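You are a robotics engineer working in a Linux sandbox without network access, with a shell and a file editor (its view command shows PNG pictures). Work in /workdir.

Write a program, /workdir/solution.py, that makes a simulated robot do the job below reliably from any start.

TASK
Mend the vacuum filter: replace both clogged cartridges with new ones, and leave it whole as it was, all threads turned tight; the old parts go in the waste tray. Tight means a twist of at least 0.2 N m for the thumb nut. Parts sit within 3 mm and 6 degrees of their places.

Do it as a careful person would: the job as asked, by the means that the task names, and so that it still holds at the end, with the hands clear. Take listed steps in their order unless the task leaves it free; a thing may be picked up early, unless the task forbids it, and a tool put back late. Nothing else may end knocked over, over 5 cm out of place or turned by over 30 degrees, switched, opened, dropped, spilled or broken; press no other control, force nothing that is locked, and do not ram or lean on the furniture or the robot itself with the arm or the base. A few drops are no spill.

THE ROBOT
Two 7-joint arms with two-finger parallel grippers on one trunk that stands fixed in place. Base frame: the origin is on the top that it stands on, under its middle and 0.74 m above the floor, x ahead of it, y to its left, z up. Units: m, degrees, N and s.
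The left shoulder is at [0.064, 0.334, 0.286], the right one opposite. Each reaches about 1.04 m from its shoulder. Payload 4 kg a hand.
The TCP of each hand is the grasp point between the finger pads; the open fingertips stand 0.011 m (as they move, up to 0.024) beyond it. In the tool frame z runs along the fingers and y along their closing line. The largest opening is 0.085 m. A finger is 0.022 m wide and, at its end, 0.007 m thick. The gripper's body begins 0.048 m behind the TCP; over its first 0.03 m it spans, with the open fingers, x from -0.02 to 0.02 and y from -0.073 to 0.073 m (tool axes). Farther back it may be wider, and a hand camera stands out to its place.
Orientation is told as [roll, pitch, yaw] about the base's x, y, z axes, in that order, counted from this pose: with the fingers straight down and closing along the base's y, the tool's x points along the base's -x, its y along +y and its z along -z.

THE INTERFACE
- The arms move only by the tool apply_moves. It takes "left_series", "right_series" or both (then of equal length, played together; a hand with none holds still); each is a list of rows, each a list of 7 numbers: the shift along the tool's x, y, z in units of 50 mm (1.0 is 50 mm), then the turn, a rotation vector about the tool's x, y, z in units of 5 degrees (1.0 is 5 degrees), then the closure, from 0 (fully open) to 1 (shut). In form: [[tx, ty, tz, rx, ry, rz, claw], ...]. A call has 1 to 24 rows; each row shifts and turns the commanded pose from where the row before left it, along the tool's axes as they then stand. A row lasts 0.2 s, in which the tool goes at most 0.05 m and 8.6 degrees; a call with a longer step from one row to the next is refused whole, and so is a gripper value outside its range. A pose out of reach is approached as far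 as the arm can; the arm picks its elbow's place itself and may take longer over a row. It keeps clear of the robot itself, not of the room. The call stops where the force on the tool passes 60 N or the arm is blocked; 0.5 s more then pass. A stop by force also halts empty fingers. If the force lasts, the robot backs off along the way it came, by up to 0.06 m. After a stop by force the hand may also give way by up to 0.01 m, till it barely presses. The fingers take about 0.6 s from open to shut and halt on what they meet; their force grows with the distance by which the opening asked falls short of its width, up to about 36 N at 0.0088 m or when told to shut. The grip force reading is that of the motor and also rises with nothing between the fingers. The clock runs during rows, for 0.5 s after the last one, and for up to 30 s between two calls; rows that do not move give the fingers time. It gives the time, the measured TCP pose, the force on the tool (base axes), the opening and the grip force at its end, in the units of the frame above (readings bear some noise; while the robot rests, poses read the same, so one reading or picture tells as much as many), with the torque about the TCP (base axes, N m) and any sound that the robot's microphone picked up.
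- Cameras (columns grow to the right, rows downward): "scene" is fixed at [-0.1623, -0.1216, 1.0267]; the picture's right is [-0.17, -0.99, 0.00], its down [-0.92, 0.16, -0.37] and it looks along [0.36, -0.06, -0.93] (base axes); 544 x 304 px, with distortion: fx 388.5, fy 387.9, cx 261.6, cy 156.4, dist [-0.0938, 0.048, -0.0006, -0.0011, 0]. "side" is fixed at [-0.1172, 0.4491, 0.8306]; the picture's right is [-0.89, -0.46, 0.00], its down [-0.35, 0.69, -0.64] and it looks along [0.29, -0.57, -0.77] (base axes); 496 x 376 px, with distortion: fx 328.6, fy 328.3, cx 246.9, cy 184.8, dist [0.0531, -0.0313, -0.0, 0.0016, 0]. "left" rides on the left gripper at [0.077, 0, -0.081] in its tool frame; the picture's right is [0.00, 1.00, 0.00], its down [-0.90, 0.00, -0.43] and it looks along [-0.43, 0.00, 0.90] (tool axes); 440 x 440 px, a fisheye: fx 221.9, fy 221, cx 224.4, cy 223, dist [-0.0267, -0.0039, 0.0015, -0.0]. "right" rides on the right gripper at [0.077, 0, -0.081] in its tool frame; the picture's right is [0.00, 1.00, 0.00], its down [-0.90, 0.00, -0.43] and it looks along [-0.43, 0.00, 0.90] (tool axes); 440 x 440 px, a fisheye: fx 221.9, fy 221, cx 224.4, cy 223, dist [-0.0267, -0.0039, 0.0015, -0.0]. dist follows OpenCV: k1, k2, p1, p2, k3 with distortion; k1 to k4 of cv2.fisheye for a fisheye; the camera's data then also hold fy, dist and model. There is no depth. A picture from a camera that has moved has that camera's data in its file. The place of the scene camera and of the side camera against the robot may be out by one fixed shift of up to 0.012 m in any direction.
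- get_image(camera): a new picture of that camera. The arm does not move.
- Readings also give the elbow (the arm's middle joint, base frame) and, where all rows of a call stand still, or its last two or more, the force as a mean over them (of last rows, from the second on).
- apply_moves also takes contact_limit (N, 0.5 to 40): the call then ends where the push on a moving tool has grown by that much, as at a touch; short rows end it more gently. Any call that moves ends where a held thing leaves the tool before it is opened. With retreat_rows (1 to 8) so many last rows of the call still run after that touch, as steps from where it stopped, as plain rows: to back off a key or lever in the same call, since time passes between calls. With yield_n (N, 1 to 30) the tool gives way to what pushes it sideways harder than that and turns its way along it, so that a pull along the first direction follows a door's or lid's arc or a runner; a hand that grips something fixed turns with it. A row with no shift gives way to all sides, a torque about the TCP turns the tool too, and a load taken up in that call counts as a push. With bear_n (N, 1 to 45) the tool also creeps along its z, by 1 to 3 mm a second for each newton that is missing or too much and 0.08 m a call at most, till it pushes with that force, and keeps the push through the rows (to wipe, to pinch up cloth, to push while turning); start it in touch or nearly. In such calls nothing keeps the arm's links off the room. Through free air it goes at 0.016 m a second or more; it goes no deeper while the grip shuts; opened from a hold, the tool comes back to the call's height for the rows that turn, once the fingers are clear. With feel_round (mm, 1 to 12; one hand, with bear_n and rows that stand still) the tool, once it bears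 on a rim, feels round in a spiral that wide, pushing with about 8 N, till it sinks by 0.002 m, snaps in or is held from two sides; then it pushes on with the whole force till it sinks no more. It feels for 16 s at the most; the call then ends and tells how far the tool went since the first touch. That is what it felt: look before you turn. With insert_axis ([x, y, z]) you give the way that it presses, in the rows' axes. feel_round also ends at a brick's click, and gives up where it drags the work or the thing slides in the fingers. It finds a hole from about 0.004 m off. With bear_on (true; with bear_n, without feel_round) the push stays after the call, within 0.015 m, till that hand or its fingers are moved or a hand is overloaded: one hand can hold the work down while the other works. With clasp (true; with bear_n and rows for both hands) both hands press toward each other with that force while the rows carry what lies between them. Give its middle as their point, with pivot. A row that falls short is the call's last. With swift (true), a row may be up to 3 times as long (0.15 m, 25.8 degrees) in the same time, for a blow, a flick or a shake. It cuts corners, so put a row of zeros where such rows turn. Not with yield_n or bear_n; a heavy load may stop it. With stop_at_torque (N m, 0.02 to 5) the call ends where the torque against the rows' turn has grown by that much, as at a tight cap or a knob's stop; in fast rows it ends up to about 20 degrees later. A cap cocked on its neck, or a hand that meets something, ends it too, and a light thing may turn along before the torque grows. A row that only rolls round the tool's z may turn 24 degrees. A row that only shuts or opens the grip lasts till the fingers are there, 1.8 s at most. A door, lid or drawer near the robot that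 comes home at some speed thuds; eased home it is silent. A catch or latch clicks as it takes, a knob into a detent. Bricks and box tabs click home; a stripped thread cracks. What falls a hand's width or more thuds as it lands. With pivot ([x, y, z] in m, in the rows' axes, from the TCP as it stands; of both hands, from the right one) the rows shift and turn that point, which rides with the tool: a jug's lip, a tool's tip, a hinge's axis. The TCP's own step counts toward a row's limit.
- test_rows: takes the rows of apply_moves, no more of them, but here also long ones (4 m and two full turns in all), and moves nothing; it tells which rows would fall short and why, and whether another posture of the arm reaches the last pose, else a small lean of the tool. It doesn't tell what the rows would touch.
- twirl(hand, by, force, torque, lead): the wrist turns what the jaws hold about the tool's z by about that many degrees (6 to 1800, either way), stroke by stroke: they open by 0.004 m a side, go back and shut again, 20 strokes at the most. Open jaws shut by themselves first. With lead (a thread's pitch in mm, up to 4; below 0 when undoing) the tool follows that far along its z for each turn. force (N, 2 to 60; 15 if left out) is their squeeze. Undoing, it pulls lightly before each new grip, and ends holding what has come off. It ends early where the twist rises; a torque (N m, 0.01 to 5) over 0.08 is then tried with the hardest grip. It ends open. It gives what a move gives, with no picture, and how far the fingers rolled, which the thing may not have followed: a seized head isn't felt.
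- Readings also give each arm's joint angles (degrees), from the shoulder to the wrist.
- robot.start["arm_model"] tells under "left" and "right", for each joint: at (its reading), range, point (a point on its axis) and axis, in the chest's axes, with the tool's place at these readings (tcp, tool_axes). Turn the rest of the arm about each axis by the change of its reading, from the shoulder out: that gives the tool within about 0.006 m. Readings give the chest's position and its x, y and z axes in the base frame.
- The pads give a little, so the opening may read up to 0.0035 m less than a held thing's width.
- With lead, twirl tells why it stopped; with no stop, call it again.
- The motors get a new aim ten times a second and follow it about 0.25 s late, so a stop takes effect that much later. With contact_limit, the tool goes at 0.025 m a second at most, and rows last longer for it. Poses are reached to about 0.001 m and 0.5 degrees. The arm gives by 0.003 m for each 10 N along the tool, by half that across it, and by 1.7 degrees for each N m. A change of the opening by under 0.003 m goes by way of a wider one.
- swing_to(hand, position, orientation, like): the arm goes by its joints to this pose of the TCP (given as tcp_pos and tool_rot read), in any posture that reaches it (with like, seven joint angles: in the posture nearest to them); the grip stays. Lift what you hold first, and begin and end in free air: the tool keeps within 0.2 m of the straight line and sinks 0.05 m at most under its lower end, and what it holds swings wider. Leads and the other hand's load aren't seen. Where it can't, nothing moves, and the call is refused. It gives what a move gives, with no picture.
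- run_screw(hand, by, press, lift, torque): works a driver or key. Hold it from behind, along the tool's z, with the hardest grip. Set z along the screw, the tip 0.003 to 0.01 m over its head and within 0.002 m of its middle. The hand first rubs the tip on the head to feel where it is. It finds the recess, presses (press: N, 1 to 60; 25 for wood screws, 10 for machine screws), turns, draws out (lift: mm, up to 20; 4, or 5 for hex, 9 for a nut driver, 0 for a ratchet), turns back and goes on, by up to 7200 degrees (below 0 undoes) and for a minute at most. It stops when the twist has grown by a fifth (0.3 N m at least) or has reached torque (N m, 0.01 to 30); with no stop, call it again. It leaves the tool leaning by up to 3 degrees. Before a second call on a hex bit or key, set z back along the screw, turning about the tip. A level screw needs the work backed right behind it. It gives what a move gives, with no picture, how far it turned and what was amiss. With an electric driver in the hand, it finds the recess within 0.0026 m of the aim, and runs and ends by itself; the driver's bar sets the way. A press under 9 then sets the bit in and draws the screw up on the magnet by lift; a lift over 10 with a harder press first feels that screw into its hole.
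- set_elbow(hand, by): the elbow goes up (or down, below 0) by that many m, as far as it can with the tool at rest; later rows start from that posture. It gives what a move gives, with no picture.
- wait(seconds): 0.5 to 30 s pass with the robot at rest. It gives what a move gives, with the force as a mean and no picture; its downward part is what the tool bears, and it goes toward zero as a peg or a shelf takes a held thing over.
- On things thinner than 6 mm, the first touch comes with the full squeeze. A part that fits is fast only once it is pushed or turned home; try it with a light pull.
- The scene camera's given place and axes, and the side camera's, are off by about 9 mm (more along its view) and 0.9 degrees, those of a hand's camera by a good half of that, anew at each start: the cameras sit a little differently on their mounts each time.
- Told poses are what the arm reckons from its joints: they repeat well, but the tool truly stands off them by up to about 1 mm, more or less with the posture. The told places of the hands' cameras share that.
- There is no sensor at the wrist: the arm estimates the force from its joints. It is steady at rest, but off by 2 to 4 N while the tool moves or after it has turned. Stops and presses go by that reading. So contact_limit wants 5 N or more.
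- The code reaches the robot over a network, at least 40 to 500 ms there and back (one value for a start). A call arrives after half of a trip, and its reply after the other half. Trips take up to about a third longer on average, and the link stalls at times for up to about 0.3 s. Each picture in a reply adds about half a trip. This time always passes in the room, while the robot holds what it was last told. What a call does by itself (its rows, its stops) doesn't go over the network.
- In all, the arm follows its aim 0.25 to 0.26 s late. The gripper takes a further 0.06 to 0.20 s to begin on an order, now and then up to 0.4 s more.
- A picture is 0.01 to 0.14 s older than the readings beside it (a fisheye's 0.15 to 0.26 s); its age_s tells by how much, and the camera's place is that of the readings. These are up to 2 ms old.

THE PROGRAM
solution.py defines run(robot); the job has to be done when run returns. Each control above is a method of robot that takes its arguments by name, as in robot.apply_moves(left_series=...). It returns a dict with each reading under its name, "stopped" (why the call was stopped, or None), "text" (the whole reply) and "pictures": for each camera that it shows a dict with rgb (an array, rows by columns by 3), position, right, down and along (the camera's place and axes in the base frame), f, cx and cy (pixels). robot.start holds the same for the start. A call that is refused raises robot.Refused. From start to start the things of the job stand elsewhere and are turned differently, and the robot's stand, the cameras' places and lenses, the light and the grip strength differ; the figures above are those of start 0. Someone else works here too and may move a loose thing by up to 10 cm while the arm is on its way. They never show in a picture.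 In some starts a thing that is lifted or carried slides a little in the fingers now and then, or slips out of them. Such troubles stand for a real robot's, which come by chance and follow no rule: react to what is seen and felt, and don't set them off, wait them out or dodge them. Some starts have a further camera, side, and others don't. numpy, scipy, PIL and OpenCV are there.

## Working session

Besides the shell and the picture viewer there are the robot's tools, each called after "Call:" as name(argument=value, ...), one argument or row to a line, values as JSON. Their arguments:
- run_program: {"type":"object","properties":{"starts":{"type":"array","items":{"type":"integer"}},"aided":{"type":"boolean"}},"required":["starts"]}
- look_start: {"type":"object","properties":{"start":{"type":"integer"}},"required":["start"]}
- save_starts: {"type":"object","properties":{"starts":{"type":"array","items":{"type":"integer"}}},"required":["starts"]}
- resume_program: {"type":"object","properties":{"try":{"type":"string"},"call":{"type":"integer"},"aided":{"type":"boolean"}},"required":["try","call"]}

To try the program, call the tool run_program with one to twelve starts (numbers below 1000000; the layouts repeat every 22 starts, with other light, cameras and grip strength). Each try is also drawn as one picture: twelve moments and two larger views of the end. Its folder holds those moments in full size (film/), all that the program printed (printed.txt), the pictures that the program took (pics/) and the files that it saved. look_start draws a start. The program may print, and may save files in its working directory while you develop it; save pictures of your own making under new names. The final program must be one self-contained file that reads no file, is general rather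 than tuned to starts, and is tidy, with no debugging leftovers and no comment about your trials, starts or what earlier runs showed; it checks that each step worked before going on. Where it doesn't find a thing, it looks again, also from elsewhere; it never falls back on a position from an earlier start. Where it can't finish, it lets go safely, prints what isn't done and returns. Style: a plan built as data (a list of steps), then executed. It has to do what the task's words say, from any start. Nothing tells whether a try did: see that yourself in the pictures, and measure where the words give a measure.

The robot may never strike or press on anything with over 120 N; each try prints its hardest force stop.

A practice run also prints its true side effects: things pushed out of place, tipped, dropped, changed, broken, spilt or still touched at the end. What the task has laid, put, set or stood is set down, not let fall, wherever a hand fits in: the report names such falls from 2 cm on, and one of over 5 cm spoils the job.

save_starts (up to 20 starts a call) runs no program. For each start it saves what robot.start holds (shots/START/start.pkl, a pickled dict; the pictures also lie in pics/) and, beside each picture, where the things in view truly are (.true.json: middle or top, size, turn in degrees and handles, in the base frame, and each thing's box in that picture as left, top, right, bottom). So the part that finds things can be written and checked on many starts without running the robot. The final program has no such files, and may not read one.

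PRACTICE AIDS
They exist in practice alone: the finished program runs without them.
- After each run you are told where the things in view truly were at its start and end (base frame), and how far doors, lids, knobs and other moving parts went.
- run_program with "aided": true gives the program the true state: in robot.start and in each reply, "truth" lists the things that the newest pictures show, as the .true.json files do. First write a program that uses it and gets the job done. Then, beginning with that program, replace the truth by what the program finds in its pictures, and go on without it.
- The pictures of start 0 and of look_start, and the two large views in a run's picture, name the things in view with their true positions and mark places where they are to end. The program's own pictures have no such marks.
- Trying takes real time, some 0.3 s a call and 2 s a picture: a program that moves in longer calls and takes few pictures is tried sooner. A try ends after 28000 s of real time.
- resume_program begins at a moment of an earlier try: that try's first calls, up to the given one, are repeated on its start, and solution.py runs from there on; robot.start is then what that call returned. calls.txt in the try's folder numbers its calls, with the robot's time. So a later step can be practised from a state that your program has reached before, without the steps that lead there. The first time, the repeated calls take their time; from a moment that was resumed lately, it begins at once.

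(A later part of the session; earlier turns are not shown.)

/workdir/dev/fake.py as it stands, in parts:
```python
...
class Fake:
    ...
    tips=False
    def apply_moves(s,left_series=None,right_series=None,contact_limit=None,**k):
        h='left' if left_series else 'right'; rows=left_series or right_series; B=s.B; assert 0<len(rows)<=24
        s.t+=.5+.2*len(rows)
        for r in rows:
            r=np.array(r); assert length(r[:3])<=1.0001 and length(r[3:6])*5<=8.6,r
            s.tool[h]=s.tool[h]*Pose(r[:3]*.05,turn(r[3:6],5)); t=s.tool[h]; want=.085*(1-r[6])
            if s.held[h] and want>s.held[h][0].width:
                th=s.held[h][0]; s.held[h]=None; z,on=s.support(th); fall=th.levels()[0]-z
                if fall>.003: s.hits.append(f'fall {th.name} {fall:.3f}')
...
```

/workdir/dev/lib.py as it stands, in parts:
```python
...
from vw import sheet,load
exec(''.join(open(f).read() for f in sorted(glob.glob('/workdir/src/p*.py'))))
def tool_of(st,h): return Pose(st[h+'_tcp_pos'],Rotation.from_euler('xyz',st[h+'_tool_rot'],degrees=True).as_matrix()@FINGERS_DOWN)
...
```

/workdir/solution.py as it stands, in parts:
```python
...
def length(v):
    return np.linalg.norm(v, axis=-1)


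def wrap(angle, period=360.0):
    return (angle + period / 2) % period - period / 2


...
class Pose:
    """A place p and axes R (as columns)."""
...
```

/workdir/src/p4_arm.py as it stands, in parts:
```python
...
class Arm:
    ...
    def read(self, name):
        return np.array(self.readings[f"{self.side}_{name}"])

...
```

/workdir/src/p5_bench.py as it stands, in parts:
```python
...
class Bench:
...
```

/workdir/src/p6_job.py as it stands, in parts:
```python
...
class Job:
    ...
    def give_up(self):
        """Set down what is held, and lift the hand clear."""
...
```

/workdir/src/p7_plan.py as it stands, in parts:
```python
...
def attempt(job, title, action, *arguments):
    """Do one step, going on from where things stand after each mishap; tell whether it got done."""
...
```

```bash
cd /workdir; cat > dev/hook.py <<'E'


# ================================================================ dev hook
import pickle, time, builtins, traceback
RESUME = None
STOP_AT = None
_L = open('log.txt', 'w'); _S = {'t': 0, 'n': 0, 'v': 0, 'truth': [], 'job': None, 'cpu': time.process_time(), 'mis': 0}
np.set_printoptions(precision=4, suppress=True, linewidth=200)
def log(*a): builtins.print('%7.1f' % _S['t'], *a, file=_L, flush=True)
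def print(*a):
    log('PRINT', *a); builtins.print('%.0f' % _S['t'], *[str(x)[:150] for x in a])
_TN = {'manifold': 'filter manifold', 'leaflet': 'leaflet', 'tray': 'waste tray', 'yoke': 'filter yoke', 'nut': 'thumb nut', 'bowl': 'filter bowl', 'old': 'clogged cartridge', 'new': 'new cartridge'}
def _err(thing, pose=None):
    pose = pose or thing.pose; m = pose(thing.height / 2 * Z)
    c = [t for t in _S['truth'] if t['name'] == _TN[thing.name.split()[0]] and 'centre' in t]
    s = 'at %s tilt %.0f' % (m.round(4), pose.tilt)
    if not c: return s
    t = min(c, key=lambda t: length(m - t['centre']))
    return s + ' ERR %s yaw %.1f ttilt %s' % (((m - t['centre']) * 1e3).round(1), 0 if thing.round else wrap(pose.yaw - t['yaw'], 180), t.get('tilt'))
class _Rob:
    def __init__(s, r):
        s.r = r; s.start = dict(r.start); s.Refused = r.Refused
        if RESUME: s.start = {**RESUME['readings'], **s.start, 'arm_model': RESUME['arm_model']}
    def __getattr__(s, name):
        def f(**k):
            cpu = time.process_time() - _S['cpu']; _S['n'] += 1
            h = k.get('hand') or k.get('camera') or ('left' if 'left_series' in k else 'right' if 'right_series' in k else _S['job'].arm.side)
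            a = {x: ('%d rows %s' % (len(v), np.round(v[-1], 2).tolist()) if 'series' in x else v) for x, v in k.items()}
            try: r = getattr(s.r, name)(**k)
            except Exception as e: log('#%d' % _S['n'], name, a, 'EXC', repr(e)); raise
            _S['t'] = r.get('t', _S['t']); _S['truth'] = r.get('truth') or _S['truth']
            e = [l for l in r['text'].split('\n') if not l.startswith(('left_', 'right_', 'chest', 't:', 'taken', 'truth')) and 'allow' not in l]
            log('   #%d' % _S['n'], name, *['%s=%s' % x for x in a.items()], '->', *[r.get(h + '_' + x, '') for x in ('tcp_pos', 'tool_rot', 'force', 'ft_torque', 'opening')], e or '', 'cpu %.1f' % cpu if cpu > 0.5 else '')
            _S['cpu'] = time.process_time()
            return r
        return f
def _state(job):
    nm = lambda o: o and (o.side if isinstance(o, Arm) else o.name)
    return {'things': {n: dict(on=nm(t.on), local=t.local and (t.local.p, t.local.R), pose=t.local and (not t.on or isinstance(t.on, Arm) or t.on.local) and (t.pose.p, t.pose.R),
                               flags={k: v for k, v in vars(t).items() if isinstance(v, (bool, np.bool_, int))}, slot=t.slot and tuple(t.slot)) for n, t in job.bench.things.items()},
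            'arms': {a.side: (a.claw, a.mount, nm(a.load)) for a in job.arms}, 'arm': job.arm.side, 'wall': job.bench.wall}
def _restore(job, st):
    obj = {**job.bench.things, **{a.side: a for a in job.arms}, None: None}
    for n, d in st['things'].items():
        t = obj[n]; t.on = obj[d['on']]; t.local = d['local'] and Pose(*d['local']); vars(t).update(d['flags']); t.slot = d['slot'] and Slot(*d['slot'])
    for a in job.arms: a.claw, a.mount, l = st['arms'][a.side]; a.load = obj[l]
    job.arm = obj[st['arm']]; job.bench.wall = st['wall']
_snap = Arm.snap
def snap(self):
    v = _snap(self); _S['v'] += 1
    st = {k: x for k, x in self.readings.items() if k != 'pictures'}; st['truth'] = _S['truth']
    pickle.dump({'h': self.side, 'pic': v.picture, 'st': st, 'mount': self.mount, 'state': _state(_S['job'])}, open('v%03d.pkl' % _S['v'], 'wb'))
    log('  VIEW', _S['v'], self.side); return v
Arm.snap = snap
_fit = fit
def fit(*a, **k):
    r = _S['fit'] = _fit(*a, **k); return r
_measure = Bench.measure
def measure(self, view, thing):
    r = _measure(self, view, thing)
    if r.seen > 0.1: log('    measure %s match %.2f seen %.2f d %.1f' % (thing.name, r.match, r.seen, 1e3 * length(r.pose.p - thing.pose.p)), _err(thing, r.pose))
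    return r
Bench.measure = measure
_detect = Bench.detect
def detect(self, view, thing, *a, **k):
    r = _detect(self, view, thing, *a, **k); log('    DETECT', thing.name, r, _err(thing) if r else ''); return r
Bench.detect = detect
_cg = Bench.check_grip
def check_grip(self, view, thing):
    b = thing.pose; r = _cg(self, view, thing); f = _S['fit']
    log('    GRIP %s match %.2f seen %.2f d %.1f slid %s' % (thing.name, f.match, f.seen, 1e3 * length(f.pose.p - b.p), thing.slid), _err(thing, f.pose), '| before', _err(thing, b)); return r
Bench.check_grip = check_grip
def run(robot):
    rob = _Rob(robot); job = _S['job'] = Job(rob); first = 0
    if RESUME: _restore(job, RESUME['state']); first = RESUME['step']
    try:
        for n, step in enumerate(PLAN):
            if n < first: continue
            if STOP_AT is not None and n >= STOP_AT: return
            log('STEP', n, step[0], 'calls', _S['n'])
            pickle.dump({'step': n, 'calls': _S['n'], 'state': _state(job), 'arm_model': rob.start['arm_model'],
                         'readings': {k: v for k, v in job.arm.readings.items() if k not in ('pictures', 'truth', 'arm_model')}}, open('state%02d.dat' % n, 'wb'))
            if not attempt(job, *step):
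                job.give_up(); print('NOT DONE from', step[0]); return
        print('The filter is mended.', _S['v'], 'views')
    except Exception:
        log(traceback.format_exc()); raise
E
cat > dev/build.py <<'E'
"""build.py [final] [stop=N] [resume=path/stateNN.dat] [extra=file.py]"""
import sys,glob,pickle,base64
o=dict(a.split('=') for a in sys.argv[1:] if '=' in a)
s=''.join(open(f).read() for f in sorted(glob.glob('/workdir/src/p*.py')))
if 'final' not in sys.argv:
    h=open('/workdir/dev/hook.py').read()
    if 'stop' in o: h=h.replace('STOP_AT = None','STOP_AT = '+o['stop'])
    if 'resume' in o:
        b=open(o['resume'],'rb').read(); print('calls',pickle.loads(b)['calls'])
        h=h.replace('RESUME = None','import base64; RESUME = pickle.loads(base64.b64decode(%r))'%base64.b64encode(b))
    s+=h
    if 'extra' in o: s+='\n'+open(o['extra']).read()
compile(s,'solution.py','exec'); open('/workdir/solution.py','w').write(s)
E
python3 dev/build.py; head -20 runs/011_start0/calls.txt
```

```text
1 1.3 s apply_moves
2 2.8 s apply_moves
3 3.8 s apply_moves
4 4.9 s apply_moves
5 10.5 s apply_moves
6 10.5 s get_image
7 11.7 s apply_moves
8 11.7 s get_image
9 16.1 s apply_moves
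10 18.1 s set_elbow
11 18.2 s get_image
12 21.0 s apply_moves
13 22.8 s set_elbow
14 22.9 s get_image
15 24.2 s apply_moves
16 29.6 s apply_moves
17 30.3 s apply_moves
18 30.4 s get_image
19 32.0 s apply_moves
20 32.1 s get_image
```

Call:
run_program(
  starts=[1,5,9,2],
  aided=true,
)

```text
start 1: the program ran to its end; ended at 463 s after 133 calls; force stops 0; side effects: twin nut is still touched; picture: runs/012_start1/film.png
truly, at the start (base frame, m): filter manifold middle [0.194, 0.024, 0.058], turned -75.0 degrees; new cartridge middle [0.02, -0.117, 0.028], turned -103.0 degrees; filter bowl middle [0.183, 0.064, 0.064], turned -75.0 degrees; new cartridge middle [0.137, -0.267, 0.028], turned -70.0 degrees; filter bowl middle [0.205, -0.017, 0.064], turned -75.0 degrees; filter yoke middle [0.194, 0.024, 0.104], turned -75.0 degrees; thumb nut middle [0.169, 0.114, 0.119], turned -75.0 degrees; thumb nut middle [0.218, -0.067, 0.119], turned -75.0 degrees; clogged cartridge middle [0.183, 0.064, 0.063], turned -75.0 degrees; clogged cartridge middle [0.205, -0.017, 0.063], turned -75.0 degrees; waste tray top [0.189, 0.34, 0.004], turned -82.0 degrees; leaflet middle [0.41, 0.088, 0.133], turned -92.0 degrees; door lever middle [0.464, 0.761, 0.281], turned to -0.0 degrees (shut 0.0, open 40.0); waste tray middle [0.189, 0.34, 0.015], turned -82.0 degrees
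truly, at the end (base frame, m): filter manifold middle [0.194, 0.023, 0.058], turned -75.0 degrees; new cartridge middle [0.02, -0.117, 0.028], turned -103.0 degrees; filter bowl middle [0.183, 0.064, 0.064], turned -75.0 degrees; new cartridge middle [0.137, -0.267, 0.028], turned -70.0 degrees; filter bowl middle [0.205, -0.017, 0.064], turned -75.0 degrees; filter yoke middle [0.194, 0.023, 0.104], turned -75.0 degrees; thumb nut middle [0.169, 0.114, 0.119], turned -75.0 degrees; thumb nut middle [0.196, -0.177, 0.009], turned -40.0 degrees; clogged cartridge middle [0.183, 0.064, 0.063], turned -75.0 degrees; clogged cartridge middle [0.205, -0.017, 0.063], turned -75.0 degrees; waste tray top [0.189, 0.34, 0.004], turned -82.0 degrees; leaflet middle [0.41, 0.088, 0.133], turned -92.0 degrees; brown mailer left inner wall middle [-0.019, -0.907, 0.002], turned to 0.0 degrees (shut 90.0, open 0.0); brown mailer left wall top middle [-0.019, -0.934, 0.002], turned to -0.0 degrees (shut 90.0, open 0.0)
truly, parts that move: door lever turns from 0 (shut) to 40 (open) degrees: -0 at the start, -0 to -0 on the way, -0 at the end; brown mailer left inner wall turns from 90 (shut) to 0 (open) degrees: 0 at the start, 0 to 0 on the way, 0 at the end; brown mailer left wall top turns from 90 (shut) to 0 (open) degrees: -0 at the start, -0 to -0 on the way, -0 at the end
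329 unscrew the first thumb nut: nut 1 did not come to rest at the height of its place
343 unscrew the first thumb nut: nut 1 did not come to rest at the height of its place
357 unscrew the first thumb nut: nut 1 did not come to rest at the height of its place
370 unscrew the first thumb nut: nut 1 did not come to rest at the height of its place
383 unscrew the first thumb nut: nut 1 did not come to rest at the height of its place
396 unscrew the first thumb nut: nut 1 did not come to rest at the height of its place
409 unscrew the first thumb nut: nut 1 did not come to rest at the height of its place
422 unscrew the first thumb nut: nut 1 did not come to rest at the height of its place
436 letting go: nut 1 did not come to rest at the height of its place
450 letting go: nut 1 did not come to rest at the height of its place
463 letting go: nut 1 did not come to rest at the height of its place
463 NOT DONE from unscrew the first thumb nut

start 5: the program ran to its end; ended at 441 s after 128 calls; force stops 0; side effects: twin nut is still touched; picture: runs/012_start5/film.png
truly, at the start (base frame, m): filter manifold middle [0.178, 0.102, 0.058], turned -81.0 degrees; new cartridge middle [0.158, -0.126, 0.028], turned -70.0 degrees; filter bowl middle [0.171, 0.144, 0.064], turned -81.0 degrees; new cartridge middle [0.199, -0.201, 0.028], turned -76.0 degrees; filter bowl middle [0.185, 0.061, 0.064], turned -81.0 degrees; filter yoke middle [0.178, 0.102, 0.104], turned -81.0 degrees; thumb nut middle [0.162, 0.195, 0.119], turned -81.0 degrees; thumb nut middle [0.193, 0.01, 0.119], turned -81.0 degrees; clogged cartridge middle [0.171, 0.144, 0.063], turned -81.0 degrees; clogged cartridge middle [0.185, 0.061, 0.063], turned -81.0 degrees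; waste tray top [0.275, 0.353, 0.004], turned -112.0 degrees; leaflet middle [0.393, 0.017, 0.133], turned -88.0 degrees; waste tray middle [0.275, 0.353, 0.015], turned -112.0 degrees; door lever middle [0.464, 0.862, 0.281], turned to -0.0 degrees (shut 0.0, open 40.0)
truly, at the end (base frame, m): filter manifold middle [0.178, 0.102, 0.058], turned -80.0 degrees; new cartridge middle [0.158, -0.126, 0.028], turned -70.0 degrees; filter bowl middle [0.171, 0.143, 0.064], turned -80.0 degrees; new cartridge middle [0.199, -0.201, 0.028], turned -76.0 degrees; filter bowl middle [0.185, 0.061, 0.064], turned -81.0 degrees; filter yoke middle [0.178, 0.102, 0.104], turned -80.0 degrees; thumb nut middle [0.163, 0.195, 0.119], turned -80.0 degrees; thumb nut middle [0.229, -0.096, 0.009], turned -32.0 degrees; clogged cartridge middle [0.171, 0.143, 0.063], turned -81.0 degrees; clogged cartridge middle [0.185, 0.061, 0.063], turned -81.0 degrees; waste tray top [0.275, 0.353, 0.004], turned -112.0 degrees; leaflet middle [0.393, 0.017, 0.133], turned -88.0 degrees; brown mailer left inner wall middle [-0.019, -0.807, 0.002], turned to 0.0 degrees (shut 90.0, open 0.0); brown mailer left wall top middle [-0.019, -0.834, 0.002], turned to -0.0 degrees (shut 90.0, open 0.0); brown mailer left outer wall middle [-0.019, -0.862, 0.002], turned to -0.0 degrees (shut 90.0, open 0.0); brown mailer left back ear middle [0.056, -0.868, 0.002], turned to 0.0 degrees (shut 90.0, open 0.0)
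truly, parts that move: door lever turns from 0 (shut) to 40 (open) degrees: -0 at the start, -0 to -0 on the way, -0 at the end; brown mailer left outer wall turns from 90 (shut) to 0 (open) degrees: -0 at the start, -0 to -0 on the way, -0 at the end; brown mailer left back ear turns from 90 (shut) to 0 (open) degrees: 0 at the start, 0 to 0 on the way, 0 at the end; brown mailer left lid wing turns from 90 (shut) to 0 (open) degrees: 0 at the start, 0 to 0 on the way, 0 at the end; brown mailer left inner wall turns from 90 (shut) to 0 (open) degrees: 0 at the start, 0 to 0 on the way, 0 at the end; brown mailer left wall top turns from 90 (shut) to 0 (open) degrees: -0 at the start, -0 to -0 on the way, -0 at the end
311 unscrew the first thumb nut: nut 1 did not come to rest at the height of its place
325 unscrew the first thumb nut: nut 1 did not come to rest at the height of its place
339 unscrew the first thumb nut: nut 1 did not come to rest at the height of its place
351 unscrew the first thumb nut: nut 1 did not come to rest at the height of its place
364 unscrew the first thumb nut: nut 1 did not come to rest at the height of its place
377 unscrew the first thumb nut: nut 1 did not come to rest at the height of its place
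389 unscrew the first thumb nut: nut 1 did not come to rest at the height of its place
403 unscrew the first thumb nut: nut 1 did not come to rest at the height of its place
416 letting go: nut 1 did not come to rest at the height of its place
428 letting go: nut 1 did not come to rest at the height of its place
441 letting go: nut 1 did not come to rest at the height of its place
441 NOT DONE from unscrew the first thumb nut

start 9: the program ran to its end; ended at 450 s after 132 calls; force stops 0; side effects: twin nut is still touched; picture: runs/012_start9/film.png
truly, at the start (base frame, m): filter manifold middle [0.163, 0.016, 0.058], turned -92.0 degrees; new cartridge middle [0.033, -0.148, 0.028], turned -77.0 degrees; filter bowl middle [0.164, 0.058, 0.064], turned -92.0 degrees; new cartridge middle [0.077, -0.236, 0.028], turned -123.0 degrees; filter bowl middle [0.162, -0.026, 0.064], turned -92.0 degrees; filter yoke middle [0.163, 0.016, 0.104], turned -92.0 degrees; thumb nut middle [0.166, 0.11, 0.119], turned -92.0 degrees; thumb nut middle [0.16, -0.078, 0.119], turned -92.0 degrees; clogged cartridge middle [0.164, 0.058, 0.063], turned -92.0 degrees; clogged cartridge middle [0.162, -0.026, 0.063], turned -92.0 degrees; waste tray top [0.217, 0.321, 0.004], turned -99.0 degrees; leaflet middle [0.417, 0.045, 0.133], turned -88.0 degrees; door lever middle [0.464, 0.762, 0.281], turned to -0.0 degrees (shut 0.0, open 40.0)
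truly, at the end (base frame, m): filter manifold middle [0.163, 0.016, 0.058], turned -92.0 degrees; new cartridge middle [0.033, -0.148, 0.028], turned -77.0 degrees; filter bowl middle [0.164, 0.058, 0.064], turned -92.0 degrees; new cartridge middle [0.077, -0.236, 0.028], turned -123.0 degrees; filter bowl middle [0.162, -0.026, 0.064], turned -92.0 degrees; filter yoke middle [0.163, 0.016, 0.104], turned -92.0 degrees; thumb nut middle [0.166, 0.109, 0.119], turned -92.0 degrees; thumb nut middle [0.18, -0.176, 0.009], turned -35.0 degrees; clogged cartridge middle [0.164, 0.057, 0.063], turned -92.0 degrees; clogged cartridge middle [0.162, -0.026, 0.063], turned -92.0 degrees; waste tray top [0.217, 0.321, 0.004], turned -99.0 degrees; leaflet middle [0.417, 0.045, 0.133], turned -88.0 degrees; brown mailer left inner wall middle [-0.019, -0.907, 0.002], turned to 0.0 degrees (shut 90.0, open 0.0); brown mailer left wall top middle [-0.019, -0.934, 0.002], turned to -0.0 degrees (shut 90.0, open 0.0)
truly, parts that move: door lever turns from 0 (shut) to 40 (open) degrees: -0 at the start, -0 to -0 on the way, -0 at the end; brown mailer left inner wall turns from 90 (shut) to 0 (open) degrees: 0 at the start, 0 to 0 on the way, 0 at the end; brown mailer left wall top turns from 90 (shut) to 0 (open) degrees: -0 at the start, -0 to -0 on the way, -0 at the end
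315 unscrew the first thumb nut: nut 1 did not come to rest at the height of its place
329 unscrew the first thumb nut: nut 1 did not come to rest at the height of its place
343 unscrew the first thumb nut: nut 1 did not come to rest at the height of its place
358 unscrew the first thumb nut: nut 1 did not come to rest at the height of its place
371 unscrew the first thumb nut: nut 1 did not come to rest at the height of its place
385 unscrew the first thumb nut: nut 1 did not come to rest at the height of its place
398 unscrew the first thumb nut: nut 1 did not come to rest at the height of its place
411 unscrew the first thumb nut: nut 1 did not come to rest at the height of its place
424 letting go: nut 1 did not come to rest at the height of its place
437 letting go: nut 1 did not come to rest at the height of its place
450 letting go: nut 1 did not come to rest at the height of its place
450 NOT DONE from unscrew the first thumb nut

start 2: the program ran to its end; ended at 472 s after 138 calls; force stops 0; side effects: twin nut is still touched; picture: runs/012_start2/film.png
truly, at the start (base frame, m): filter manifold middle [0.149, 0.131, 0.058], turned -105.0 degrees; new cartridge middle [-0.002, -0.093, 0.028], turned -91.0 degrees; filter bowl middle [0.159, 0.172, 0.064], turned -105.0 degrees; new cartridge middle [0.156, -0.161, 0.028], turned -88.0 degrees; filter bowl middle [0.138, 0.091, 0.064], turned -105.0 degrees; filter yoke middle [0.149, 0.131, 0.104], turned -105.0 degrees; thumb nut middle [0.173, 0.222, 0.119], turned -105.0 degrees; thumb nut middle [0.125, 0.041, 0.119], turned -105.0 degrees; clogged cartridge middle [0.159, 0.172, 0.063], turned -105.0 degrees; clogged cartridge middle [0.138, 0.091, 0.063], turned -105.0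 degrees; waste tray top [0.227, 0.43, 0.004], turned -107.0 degrees; leaflet middle [0.355, 0.076, 0.133], turned -94.0 degrees; waste tray middle [0.227, 0.43, 0.015], turned -107.0 degrees; door lever middle [0.464, 0.861, 0.281], turned to -0.0 degrees (shut 0.0, open 40.0)
truly, at the end (base frame, m): filter manifold middle [0.149, 0.131, 0.058], turned -105.0 degrees; new cartridge middle [-0.002, -0.093, 0.028], turned -91.0 degrees; filter bowl middle [0.159, 0.172, 0.064], turned -105.0 degrees; new cartridge middle [0.156, -0.161, 0.028], turned -88.0 degrees; filter bowl middle [0.138, 0.091, 0.064], turned -105.0 degrees; filter yoke middle [0.149, 0.131, 0.104], turned -105.0 degrees; thumb nut middle [0.173, 0.222, 0.119], turned -105.0 degrees; thumb nut middle [0.067, -0.144, 0.009], turned 178.0 degrees; clogged cartridge middle [0.159, 0.172, 0.063], turned -105.0 degrees; clogged cartridge middle [0.138, 0.091, 0.063], turned -105.0 degrees; waste tray top [0.227, 0.43, 0.004], turned -107.0 degrees; leaflet middle [0.355, 0.076, 0.133], turned -94.0 degrees; brown mailer left inner wall middle [-0.019, -0.807, 0.002], turned to 0.0 degrees (shut 90.0, open 0.0); brown mailer left wall top middle [-0.019, -0.834, 0.002], turned to -0.0 degrees (shut 90.0, open 0.0); brown mailer left outer wall middle [-0.019, -0.862, 0.002], turned to -0.0 degrees (shut 90.0, open 0.0); brown mailer left back ear middle [0.056, -0.868, 0.002], turned to 0.0 degrees (shut 90.0, open 0.0)
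truly, parts that move: door lever turns from 0 (shut) to 40 (open) degrees: -0 at the start, -0 to -0 on the way, -0 at the end; brown mailer left inner wall turns from 90 (shut) to 0 (open) degrees: 0 at the start, 0 to 0 on the way, 0 at the end; brown mailer left wall top turns from 90 (shut) to 0 (open) degrees: -0 at the start, -0 to -0 on the way, -0 at the end; brown mailer left outer wall turns from 90 (shut) to 0 (open) degrees: -0 at the start, -0 to -0 on the way, -0 at the end; brown mailer left back ear turns from 90 (shut) to 0 (open) degrees: 0 at the start, 0 to 0 on the way, 0 at the end; brown mailer left lid wing turns from 90 (shut) to 0 (open) degrees: 0 at the start, 0 to 0 on the way, 0 at the end
339 unscrew the first thumb nut: nut 1 did not come to rest at the height of its place
352 unscrew the first thumb nut: nut 1 did not come to rest at the height of its place
365 unscrew the first thumb nut: nut 1 did not come to rest at the height of its place
378 unscrew the first thumb nut: nut 1 did not come to rest at the height of its place
391 unscrew the first thumb nut: nut 1 did not come to rest at the height of its place
404 unscrew the first thumb nut: nut 1 did not come to rest at the height of its place
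418 unscrew the first thumb nut: nut 1 did not come to rest at the height of its place
431 unscrew the first thumb nut: nut 1 did not come to rest at the height of its place
444 letting go: nut 1 did not come to rest at the height of its place
457 letting go: nut 1 did not come to rest at the height of its place
472 letting go: nut 1 did not come to rest at the height of its place
472 NOT DONE from unscrew the first thumb nut
```

```bash
cd /workdir; head -150 runs/012_start1/log.txt | cut -c1-260 | sed 's/_series=/ /; s/apply_moves/mv/' | grep -v "get_image\|wait sec"
```

```text
    0.0 STEP 0 draw the hands in calls 0
    0.8    #1 mv right 1 rows [0.0, 0.0, -0.17, 0.0, 0.0, 0.0, 0.0] -> [0.3762, 0.0103, 0.3799] [0.0, 0.0, 0.0] [0.0, -0.1, -1.7] [-0.2, -0.12, -0.08] 0.0852  
    3.1    #2 mv right 8 rows [0.38, -0.41, -0.0, 0.0, 0.0, 0.0, 0.0] -> [0.2234, -0.1549, 0.3797] [0.1, -0.1, 0.0] [2.0, -0.6, -2.4] [0.03, 0.46, -0.01] 0.0852  
    4.3    #3 mv left 3 rows [0.0, 0.0, -0.45, 0.0, 0.0, 0.0, 0.0] -> [0.4634, 0.4272, 0.3802] [0.0, -0.1, 0.1] [0.0, 1.7, 0.0] [-0.29, -0.11, 0.01] 0.0852  
    6.3    #4 mv left 6 rows [0.57, -0.14, -0.0, 0.0, 0.0, 0.0, 0.0] -> [0.2929, 0.3861, 0.3798] [0.0, -0.2, 0.0] [0.5, 0.7, -0.3] [0.02, 0.04, -0.07] 0.0852  
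   11.0    #5 mv left 16 rows [0.77, -0.47, 0.02, 0.0, 0.0, 0.57, 0.0] -> [-0.0019, 0.6842, 0.3715] [-0.4, 0.2, -79.8] [-0.9, 2.6, -3.2] [-0.11, -0.57, -0.03] 0.0852  
   14.1    #6 set_elbow hand=left by=0.17113977236750322 -> [-0.0015, 0.6844, 0.3719] [-0.1, 0.0, -79.8] [-0.4, 3.0, -1.1] [-0.28, -0.42, 0.01] 0.0852  
   14.1 STEP 1 find the filter calls 6
   16.6    #7 mv right 4 rows [-0.2, 0.85, 0.2, 0.0, 0.0, 0.22, 0.0] -> [0.2602, 0.0153, 0.3414] [0.0, -0.1, 0.2] [2.4, -0.7, -1.4] [-0.07, 0.4, -0.04] 0.0852  
   17.8   VIEW 1 right
   17.8     DETECT manifold True at [0.193  0.0266 0.058 ] tilt 0 ERR [-1.   2.6  0. ] yaw 0.7 ttilt 0
   17.8 STEP 2 find the leaflet calls 9
   17.8     DETECT leaflet True at [0.4064 0.0924 0.1325] tilt 0 ERR [-3.6  4.4 -0.5] yaw 0.1 ttilt 0
   17.8 STEP 3 check the right hand's camera calls 9
   34.8    #10 mv right 4 rows [0.19, 0.0, 0.71, 0.0, 0.0, 0.53, 0.0] -> [0.222, 0.0213, 0.199] [-0.3, 0.1, -10.8] [1.9, -0.8, -2.5] [-0.01, 0.29, 0.14] 0.0852  cpu 15.4
   36.0   VIEW 2 right
   40.1    #13 mv right 12 rows [-0.05, -0.06, -0.1, -0.0, -0.0, 1.66, 0.0] -> [0.1818, -0.0003, 0.2583] [0.0, 0.3, -110.2] [0.1, -5.8, -5.0] [0.97, -0.1, 0.08] 0.0852  
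   41.3   VIEW 3 right
   44.7    #16 mv right 12 rows [-0.05, -0.06, 0.1, -0.0, -0.0, 1.67, 0.0] -> [0.1665, 0.0422, 0.2003] [0.4, 0.2, 149.4] [2.3, -6.4, -4.2] [0.99, 0.13, 0.19] 0.0852  
   45.9   VIEW 4 right
   45.9 STEP 4 find a new cartridge calls 18
   45.9     DETECT new cartridge 1 True at [ 0.139  -0.2682  0.028 ] tilt 0 ERR [ 2.  -1.2 -0. ] yaw 0.0 ttilt 0
   45.9 STEP 5 find the other new cartridge calls 18
   45.9     DETECT new cartridge 2 True at [ 0.0202 -0.1194  0.028 ] tilt 0 ERR [ 0.2 -2.4  0. ] yaw 0.0 ttilt 0
   45.9 STEP 6 find the waste tray calls 18
   45.9     DETECT tray True at [0.1857 0.3389 0.015 ] tilt 0 ERR [-3.3 -1.1 -0. ] yaw 0.5 ttilt 0
   45.9 STEP 7 check the left hand's camera calls 18
   54.0    #19 mv right 21 rows [0.69, 0.12, -0.13, 0.0, -0.0, -1.6, 0.0] -> [-0.0038, -0.6856, 0.3681] [0.0, -0.1, 79.9] [0.2, -5.3, -3.3] [0.58, 0.09, 0.02] 0.0852  cpu 2.1
   57.0    #20 set_elbow hand=right by=0.17569514080375914 -> [-0.0033, -0.6853, 0.3678] [-0.1, -0.1, 79.9] [1.5, -5.1, -3.8] [0.75, 0.28, 0.01] 0.0852  
   62.9    #21 mv left 24 rows [0.29, 0.27, 0.08, -0.0, 0.0, 1.64, 0.0] -> [0.2795, 0.1938, 0.2402] [-0.1, -0.4, 95.3] [-2.5, 4.4, -2.9] [-0.35, -0.58, -0.02] 0.0852  
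   65.7    #22 mv left 10 rows [0.08, -0.48, 0.09, -0.0, 0.0, 1.64, 0.0] -> [0.2196, 0.0294, 0.1992] [0.1, 0.2, 13.1] [-1.3, 2.3, -2.5] [-0.28, -0.36, -0.11] 0.0852  
   67.8    #23 set_elbow hand=left by=0.03407581673966664 -> [0.2197, 0.0293, 0.1993] [0.0, 0.3, 13.2] [-0.9, 1.0, -1.0] [-0.17, -0.25, -0.01] 0.0852  
   68.9   VIEW 5 left
   73.1    #26 mv left 12 rows [-0.05, 0.06, -0.1, 0.0, -0.01, -1.67, 0.0] -> [0.1802, 0.05, 0.259] [-0.2, 0.0, 113.3] [-2.8, 4.9, -2.3] [-0.32, -0.85, -0.04] 0.0852  
   74.3   VIEW 6 left
   77.9    #29 mv left 13 rows [-0.02, 0.02, 0.04, -0.0, -0.0, -1.57, 0.0] -> [0.1683, 0.0073, 0.1996] [0.0, 0.3, -146.1] [-2.1, 6.0, -2.9] [-0.55, -0.73, 0.01] 0.0852  
   80.0    #30 set_elbow hand=left by=0.037992406097592024 -> [0.1683, 0.007, 0.2003] [0.0, 0.2, -146.3] [-3.1, 5.4, -1.8] [-0.46, -0.89, -0.05] 0.0852  
   81.2   VIEW 7 left
   81.2 STEP 8 unscrew the first thumb nut calls 32
   83.9    #33 mv left 2 rows [0.0, 0.0, 0.0, 0.0, 0.0, 0.0, 0.42] -> [0.1683, 0.0071, 0.2001] [0.0, 0.2, -146.3] [-2.7, 5.2, -1.9] [-0.41, -0.96, -0.07] 0.0491  cpu 1.1
   87.3    #34 mv left 13 rows [0.13, -0.03, 0.0, -0.0, -0.0, 1.67, 0.42] -> [0.2185, -0.068, 0.2004] [0.1, -0.2, 104.9] [-2.5, 3.7, -4.5] [-0.24, -0.67, 0.0] 0.0491  
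   88.5   VIEW 8 left
   88.5     measure manifold match 0.90 seen 0.90 d 1.1 at [0.1934 0.0241 0.058 ] tilt 0 ERR [-0.6  0.1 -0. ] yaw 0.1 ttilt 0
   88.5     measure leaflet match 0.83 seen 0.25 d 6.2 at [0.4108 0.088  0.1325] tilt 0 ERR [ 0.8  0.  -0.5] yaw -0.4 ttilt 0
   88.5     measure new cartridge 1 match 1.00 seen 1.00 d 2.4 at [ 0.1367 -0.2679  0.028 ] tilt 0 ERR [-0.3 -0.9  0. ] yaw 0.0 ttilt 0
   88.5     measure new cartridge 2 match 1.00 seen 1.00 d 2.2 at [ 0.0186 -0.118   0.028 ] tilt 0 ERR [-1.4 -1.  -0. ] yaw 0.0 ttilt 0
   88.5     measure manifold match 0.90 seen 0.90 d 1.1 at [0.1934 0.0241 0.058 ] tilt 0 ERR [-0.6  0.1 -0. ] yaw 0.1 ttilt 0
   89.6    #37 mv left 1 rows [-0.03, -0.0, 0.54, 0.04, 0.02, 0.02, 0.42] -> [0.218, -0.066, 0.173] [0.2, -0.2, 105.1] [-1.0, 4.1, -1.6] [-0.28, -0.64, 0.03] 0.0491  
   90.5    #38 mv left 1 rows [0.01, 0.0, -0.0, 0.04, 0.04, 0.02, 0.42] -> [0.2174, -0.0668, 0.1732] [-0.2, 0.3, 104.8] [-1.9, 6.1, -2.2] [-0.54, -0.74, 0.04] 0.0491  
   91.4    #39 mv left 1 rows [-0.0, -0.01, 0.0, -0.04, -0.06, -0.04, 0.42] -> [0.2183, -0.0667, 0.173] [-0.2, 0.2, 104.8] [-1.1, 5.9, -2.3] [-0.64, -0.62, 0.1] 0.0491  
   92.5   VIEW 9 left
   92.5     measure manifold match 0.91 seen 0.79 d 0.3 at [0.1933 0.0239 0.058 ] tilt 0 ERR [-0.7 -0.1 -0. ] yaw 0.1 ttilt 0
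   92.5     measure leaflet match 0.84 seen 0.23 d 6.4 at [0.4109 0.0879 0.1325] tilt 0 ERR [ 0.9 -0.1 -0.5] yaw -0.5 ttilt 0
   92.5     measure new cartridge 1 match 0.99 seen 1.00 d 2.5 at [ 0.1366 -0.2678  0.028 ] tilt 0 ERR [-0.4 -0.8 -0. ] yaw 0.0 ttilt 0
   92.5     measure new cartridge 2 match 0.99 seen 1.00 d 2.2 at [ 0.0186 -0.1179  0.028 ] tilt 0 ERR [-1.4 -0.9 -0. ] yaw 0.0 ttilt 0
   92.5     measure manifold match 0.91 seen 0.79 d 0.3 at [0.1933 0.0239 0.058 ] tilt 0 ERR [-0.7 -0.1 -0. ] yaw 0.1 ttilt 0
   93.7    #42 mv left 1 rows [0.0, 0.01, 0.0, -0.04, -0.04, -0.04, 0.42] -> [0.2183, -0.0666, 0.173] [0.3, -0.3, 105.3] [-2.9, 5.2, -2.6] [-0.52, -0.94, 0.08] 0.0491  
   94.6    #43 mv left 1 rows [0.0, 0.01, 0.0, 0.06, 0.06, 0.06, 0.42] -> [0.2173, -0.0672, 0.173] [-0.2, 0.2, 104.8] [-1.8, 3.3, -3.8] [-0.27, -0.6, 0.01] 0.0491  
   95.4    #44 mv left 1 rows [-0.0, -0.01, 0.0, -0.04, -0.04, -0.04, 0.42] -> [0.2183, -0.0663, 0.1728] [-0.2, -0.3, 105.3] [-1.8, 3.5, -5.7] [-0.26, -0.65, 0.07] 0.0491  
   97.9    #45 mv left 9 rows [0.0, 0.0, 0.08, -0.0, 0.01, 0.01, 0.42] contact_limit=6.0 -> [0.2174, -0.0677, 0.1379] [0.2, 0.0, 104.9] [-0.6, 2.9, 4.5] [-0.34, -0.16, -0.07] 0.0491  
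   98.8    #46 mv left 1 rows [-0.01, -0.01, 0.01, 0.04, 0.0, -0.02, 0.42] -> [0.217, -0.0666, 0.1368] [0.2, 0.0, 104.9] [-2.4, 1.8, 2.2] [-0.21, -0.47, 0.09] 0.0491  
   99.6    #47 mv left 1 rows [0.01, -0.01, -0.01, 0.04, 0.0, -0.02, 0.42] -> [0.2187, -0.0669, 0.1378] [-0.2, 0.0, 104.9] [-1.1, 1.0, 0.5] [-0.11, -0.27, -0.14] 0.0491  
  100.6    #48 mv left 1 rows [-0.01, 0.02, 0.01, -0.04, -0.0, -0.02, 0.42] -> [0.2178, -0.0672, 0.1378] [0.2, 0.1, 104.9] [-2.1, 1.6, 3.3] [-0.14, -0.38, -0.02] 0.0491  
  169.3    #49 twirl hand=left by=-1200 lead=-1.0 force=30 -> [0.218, -0.0668, 0.1401] [0.3, 0.3, -54.6] [-1.1, 0.5, 3.7] [-0.12, -0.1, -0.07] 0.0408 ['fingers rolled: -741.0', 'strokes: 6'] 
  238.7    #50 twirl hand=left by=-1200 lead=-1.0 force=30 -> [0.2184, -0.0672, 0.1434] [-0.8, 0.3, -54.1] [0.2, -0.3, 2.5] [-0.13, 0.19, -0.06] 0.0408 ['fingers rolled: -720.0', 'strokes: 5'] 
  305.9    #51 twirl hand=left by=-1200 lead=-1.0 force=30 -> [0.2183, -0.0684, 0.1509] [0.0, -0.1, -54.2] [0.8, -0.8, 4.5] [0.05, 0.09, -0.01] 0.0268 ['fingers rolled: -720.0', 'strokes: 5', 'stopped: it has come off its thread and is still held'] 
  307.0    #52 mv left 2 rows [0.0, 0.0, 0.0, 0.0, 0.0, 0.0, 1.0] -> [0.2183, -0.0683, 0.1509] [0.0, -0.1, -54.2] [0.8, -0.8, 4.6] [0.02, 0.08, 0.01] 0.0268  
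  308.4    #53 mv left 4 rows [-0.0, 0.0, -0.25, 0.0, 0.0, 0.0, 1.0] -> [0.2184, -0.068, 0.201] [0.0, -0.1, -54.2] [-1.1, -1.1, 1.8] [0.04, -0.11, -0.05] 0.0268  
  314.4    #54 mv left 24 rows [0.04, 0.03, 0.0, 0.0, -0.0, 1.64, 1.0] -> [0.2121, -0.0936, 0.2008] [0.0, -0.2, 108.9] [0.0, 1.0, 3.6] [-0.11, -0.03, -0.04] 0.0268  
  318.6    #55 mv left 18 rows [-0.04, -0.12, 0.0, 0.0, -0.0, 1.64, 1.0] -> [0.1978, -0.177, 0.2004] [-0.1, 0.0, -39.0] [2.5, -3.6, 5.5] [0.28, 0.55, -0.02] 0.0268  
  320.1    #56 set_elbow hand=left by=0.015945680864151046 -> [0.1979, -0.1769, 0.2001] [-0.1, 0.0, -39.0] [1.9, -1.6, 4.3] [-0.13, 0.62, -0.22] 0.0268  
  321.3   VIEW 10 left
  321.3     GRIP nut 1 match 0.47 seen 0.42 d 3.8 slid True at [ 0.1997 -0.1784  0.174 ] tilt 0 ERR [ 2.7 -2.4 -4. ] yaw 0.0 ttilt 2 | before at [ 0.1967 -0.176   0.174 ] tilt 0 ERR [-0.3  0.  -4. ] yaw 0.0 ttilt 2
  321.3     measure manifold match 0.91 seen 0.71 d 1.1 at [0.1943 0.0243 0.058 ] tilt 0 ERR [ 0.3  1.3 -0. ] yaw 0.2 ttilt 0
  321.3     measure leaflet match 0.96 seen 0.27 d 6.8 at [0.4109 0.0873 0.1325] tilt 0 ERR [ 0.9 -0.7 -0.5] yaw -0.4 ttilt 0
  321.3     measure new cartridge 1 match 0.97 seen 1.00 d 1.9 at [ 0.1372 -0.2677  0.028 ] tilt 0 ERR [ 0.2 -0.7 -0. ] yaw 0.0 ttilt 0
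  321.3     measure new cartridge 2 match 0.98 seen 1.00 d 2.2 at [ 0.0194 -0.1174  0.028 ] tilt 0 ERR [-0.6 -0.4 -0. ] yaw 0.0 ttilt 0
  323.0    #59 mv left 4 rows [0.0, -0.0, 0.47, -0.0, -0.0, 0.01, 1.0] -> [0.1975, -0.1766, 0.1054] [-0.1, 0.0, -39.0] [1.2, -3.5, 4.8] [0.17, 0.54, 0.0] 0.0268  
  326.3    #60 mv left 13 rows [0.0, -0.0, 0.1, -0.0, -0.0, 0.0, 1.0] contact_limit=6.0 -> [0.198, -0.1763, 0.0429] [0.2, -0.2, -39.3] [-0.9, -1.2, 1.9] [0.09, -0.11, 0.01] 0.0268  
  328.9    #61 mv left 10 rows [0.0, -0.0, 0.03, 0.0, 0.0, -0.0, 1.0] contact_limit=6.0 -> [0.1971, -0.1772, 0.0307] [0.2, -0.3, -39.3] [1.3, 1.9, 3.6] [-0.01, 0.26, -0.07] 0.0268  
  328.9 PRINT unscrew the first thumb nut: nut 1 did not come to rest at the height of its place
  332.3    #62 mv left 12 rows [-0.0, 0.0, -0.28, 0.0, 0.0, 0.0, 1.0] -> [0.1974, -0.1779, 0.1979] [0.2, -0.2, -39.2] [0.2, 1.4, 0.1] [-0.19, 0.02, -0.16] 0.0268  
  333.2    #63 mv left 1 rows [0.02, 0.01, -0.04, 0.04, 0.02, 0.02, 1.0] -> [0.1974, -0.1764, 0.2005] [-0.2, 0.1, -39.3] [0.8, 0.3, 0.0] [0.11, 0.19, -0.17] 0.0268  
  334.4   VIEW 11 left
  334.4     measure manifold match 0.91 seen 0.71 d 1.1 at [0.1943 0.0242 0.058 ] tilt 0 ERR [ 0.3  1.2 -0. ] yaw 0.2 ttilt 0
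  334.4     measure leaflet match 0.98 seen 0.27 d 6.8 at [0.4109 0.0873 0.1325] tilt 0 ERR [ 0.9 -0.7 -0.5] yaw -0.4 ttilt 0
  334.4     measure new cartridge 1 match 0.99 seen 1.00 d 1.9 at [ 0.1371 -0.2678  0.028 ] tilt 0 ERR [ 0.1 -0.8 -0. ] yaw 0.0 ttilt 0
  334.4     measure new cartridge 2 match 0.98 seen 1.00 d 2.2 at [ 0.0194 -0.1174  0.028 ] tilt 0 ERR [-0.6 -0.4 -0. ] yaw 0.0 ttilt 0
  336.2    #66 mv left 4 rows [-0.0, -0.0, 0.48, -0.01, -0.01, -0.0, 1.0] -> [0.1973, -0.1774, 0.1047] [0.0, -0.3, -39.3] [1.6, 1.4, 0.3] [-0.22, 0.28, -0.07] 0.0268  
  339.4    #67 mv left 13 rows [0.0, 0.0, 0.1, -0.0, 0.0, -0.0, 1.0] contact_limit=6.0 -> [0.1964, -0.1772, 0.0428] [0.0, -0.3, -39.3] [0.9, -0.2, -2.8] [-0.04, 0.25, 0.21] 0.0268  
  342.4    #68 mv left 10 rows [-0.0, 0.0, 0.03, -0.0, 0.0, -0.0, 1.0] contact_limit=6.0 -> [0.1971, -0.1764, 0.0309] [0.0, 0.1, -39.3] [-1.7, -1.4, 2.2] [0.37, -0.32, -0.18] 0.0268 ["stopped in row 10 (left hand): the force on the tool changed
  343.4    #69 mv left 2 rows [-0.0, -0.0, 0.02, -0.0, -0.02, -0.0, 1.0] contact_limit=6.0 -> [0.1971, -0.1766, 0.0309] [0.0, 0.0, -39.3] [-0.5, 1.1, 4.5] [0.11, -0.05, -0.04] 0.0268  
  343.4 PRINT unscrew the first thumb nut: nut 1 did not come to rest at the height of its place
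  346.7    #70 mv left 12 rows [0.0, 0.0, -0.28, 0.0, 0.0, 0.0, 1.0] -> [0.1971, -0.1769, 0.1983] [-0.1, 0.1, -39.3] [-1.3, -0.3, -1.0] [-0.08, -0.2, -0.1] 0.0268  
  347.8    #71 mv left 1 rows [-0.0, -0.0, -0.03, -0.02, -0.04, 0.0, 1.0] -> [0.1973, -0.1773, 0.1999] [0.3, -0.2, -39.3] [-0.9, 0.7, -1.3] [-0.09, -0.25, -0.08] 0.0268  
  349.0   VIEW 12 left
  349.0     measure manifold match 0.89 seen 0.71 d 0.7 at [0.1939 0.024  0.058 ] tilt 0 ERR [-0.1  1.  -0. ] yaw 0.3 ttilt 0
  349.0     measure leaflet match 0.95 seen 0.27 d 6.5 at [0.4104 0.0873 0.1325] tilt 0 ERR [ 0.4 -0.7 -0.5] yaw -0.4 ttilt 0
  349.0     measure new cartridge 1 match 0.97 seen 1.00 d 2.1 at [ 0.1369 -0.2681  0.028 ] tilt 0 ERR [-0.1 -1.1 -0. ] yaw 0.0 ttilt 0
  349.0     measure new cartridge 2 match 0.97 seen 1.00 d 2.1 at [ 0.019  -0.1177  0.028 ] tilt 0 ERR [-1.  -0.7 -0. ] yaw 0.0 ttilt 0
  350.9    #74 mv left 4 rows [0.0, 0.0, 0.48, 0.01, 0.01, 0.0, 1.0] -> [0.1969, -0.1766, 0.1041] [-0.2, -0.1, -39.3] [0.2, 0.4, 1.0] [-0.1, -0.07, 0.03] 0.0268  
  354.1    #75 mv left 13 rows [-0.0, -0.0, 0.09, -0.0, 0.0, 0.0, 1.0] contact_limit=6.0 -> [0.1976, -0.1768, 0.0434] [-0.2, -0.1, -39.3] [-2.4, -0.5, 0.2] [0.08, -0.26, 0.02] 0.0268  
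  356.8    #76 mv left 10 rows [0.0, -0.0, 0.03, -0.0, 0.0, 0.0, 1.0] contact_limit=6.0 -> [0.197, -0.1776, 0.0306] [0.5, -0.1, -39.3] [1.8, 2.7, 4.2] [-0.41, 0.45, 0.04] 0.0268  
  356.8 PRINT unscrew the first thumb nut: nut 1 did not come to rest at the height of its place
  360.1    #77 mv left 12 rows [-0.0, 0.0, -0.28, 0.0, 0.0, 0.0, 1.0] -> [0.1965, -0.1766, 0.1983] [0.5, 0.0, -39.3] [1.8, 1.0, -2.3] [-0.15, 0.22, -0.13] 0.0268  
  361.1    #78 mv left 1 rows [-0.01, 0.0, -0.03, 0.1, -0.02, -0.0, 1.0] -> [0.1977, -0.177, 0.1997] [-0.3, -0.1, -39.3] [3.0, 2.3, -1.4] [-0.42, 0.48, -0.04] 0.0268  
  362.2   VIEW 13 left
  362.2     measure manifold match 0.91 seen 0.70 d 1.1 at [0.1942 0.0244 0.058 ] tilt 0 ERR [ 0.2  1.4 -0. ] yaw 0.3 ttilt 0
  362.2     measure leaflet match 0.95 seen 0.27 d 6.5 at [0.4109 0.0877 0.1325] tilt 0 ERR [ 0.9 -0.3 -0.5] yaw -0.4 ttilt 0
  362.2     measure new cartridge 1 match 0.97 seen 1.00 d 1.8 at [ 0.1373 -0.2679  0.028 ] tilt 0 ERR [ 0.3 -0.9 -0. ] yaw 0.0 ttilt 0
  362.2     measure new cartridge 2 match 1.00 seen 1.00 d 2.2 at [ 0.0193 -0.1175  0.028 ] tilt 0 ERR [-0.7 -0.5 -0. ] yaw 0.0 ttilt 0
  363.9    #81 mv left 4 rows [0.0, -0.0, 0.47, -0.01, -0.0, -0.0, 1.0] -> [0.197, -0.1766, 0.1052] [-0.2, -0.2, -39.3] [0.4, 1.1, -1.1] [-0.1, 0.07, -0.08] 0.0268  
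  367.2    #82 mv left 13 rows [-0.0, -0.0, 0.1, -0.0, 0.0, -0.0, 1.0] contact_limit=6.0 -> [0.1972, -0.1769, 0.0423] [0.5, -0.1, -39.3] [1.4, 0.3, 1.2] [-0.02, 0.35, 0.08] 0.0268  
  369.6    #83 mv left 9 rows [0.0, -0.0, 0.03, 0.01, 0.0, -0.0, 1.0] contact_limit=6.0 -> [0.197, -0.1772, 0.0309] [-0.3, -0.3, -39.3] [-1.7, 0.7, 2.7] [-0.09, -0.4, 0.03] 0.0268  
  369.6 PRINT unscrew the first thumb nut: nut 1 did not come to rest at the height of its place
  373.0    #84 mv left 12 rows [-0.0, -0.0, -0.28, 0.0, 0.0, 0.0, 1.0] -> [0.1975, -0.1781, 0.1988] [-0.3, -0.2, -39.3] [-0.5, 0.8, -1.9] [-0.08, -0.14, -0.09] 0.0268  
  373.9    #85 mv left 1 rows [0.02, 0.01, -0.02, -0.06, 0.02, 0.0, 1.0] -> [0.1971, -0.1773, 0.1993] [0.0, 0.2, -39.3] [0.4, -0.8, -1.0] [0.09, -0.16, 0.05] 0.0268  
  375.0   VIEW 14 left
  375.0     measure manifold match 0.91 seen 0.71 d 0.9 at [0.1941 0.0242 0.058 ] tilt 0 ERR [ 0.1  1.2 -0. ] yaw 0.2 ttilt 0
  375.0     measure leaflet match 0.95 seen 0.27 d 6.8 at [0.4106 0.0871 0.1325] tilt 0 ERR [ 0.6 -0.9 -0.5] yaw -0.4 ttilt 0
  375.0     measure new cartridge 1 match 0.99 seen 1.00 d 2.0 at [ 0.1371 -0.2678  0.028 ] tilt 0 ERR [ 0.1 -0.8 -0. ] yaw 0.0 ttilt 0
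  375.0     measure new cartridge 2 match 0.98 seen 1.00 d 2.2 at [ 0.0192 -0.1175  0.028 ] tilt 0 ERR [-0.8 -0.5 -0. ] yaw 0.0 ttilt 0
```

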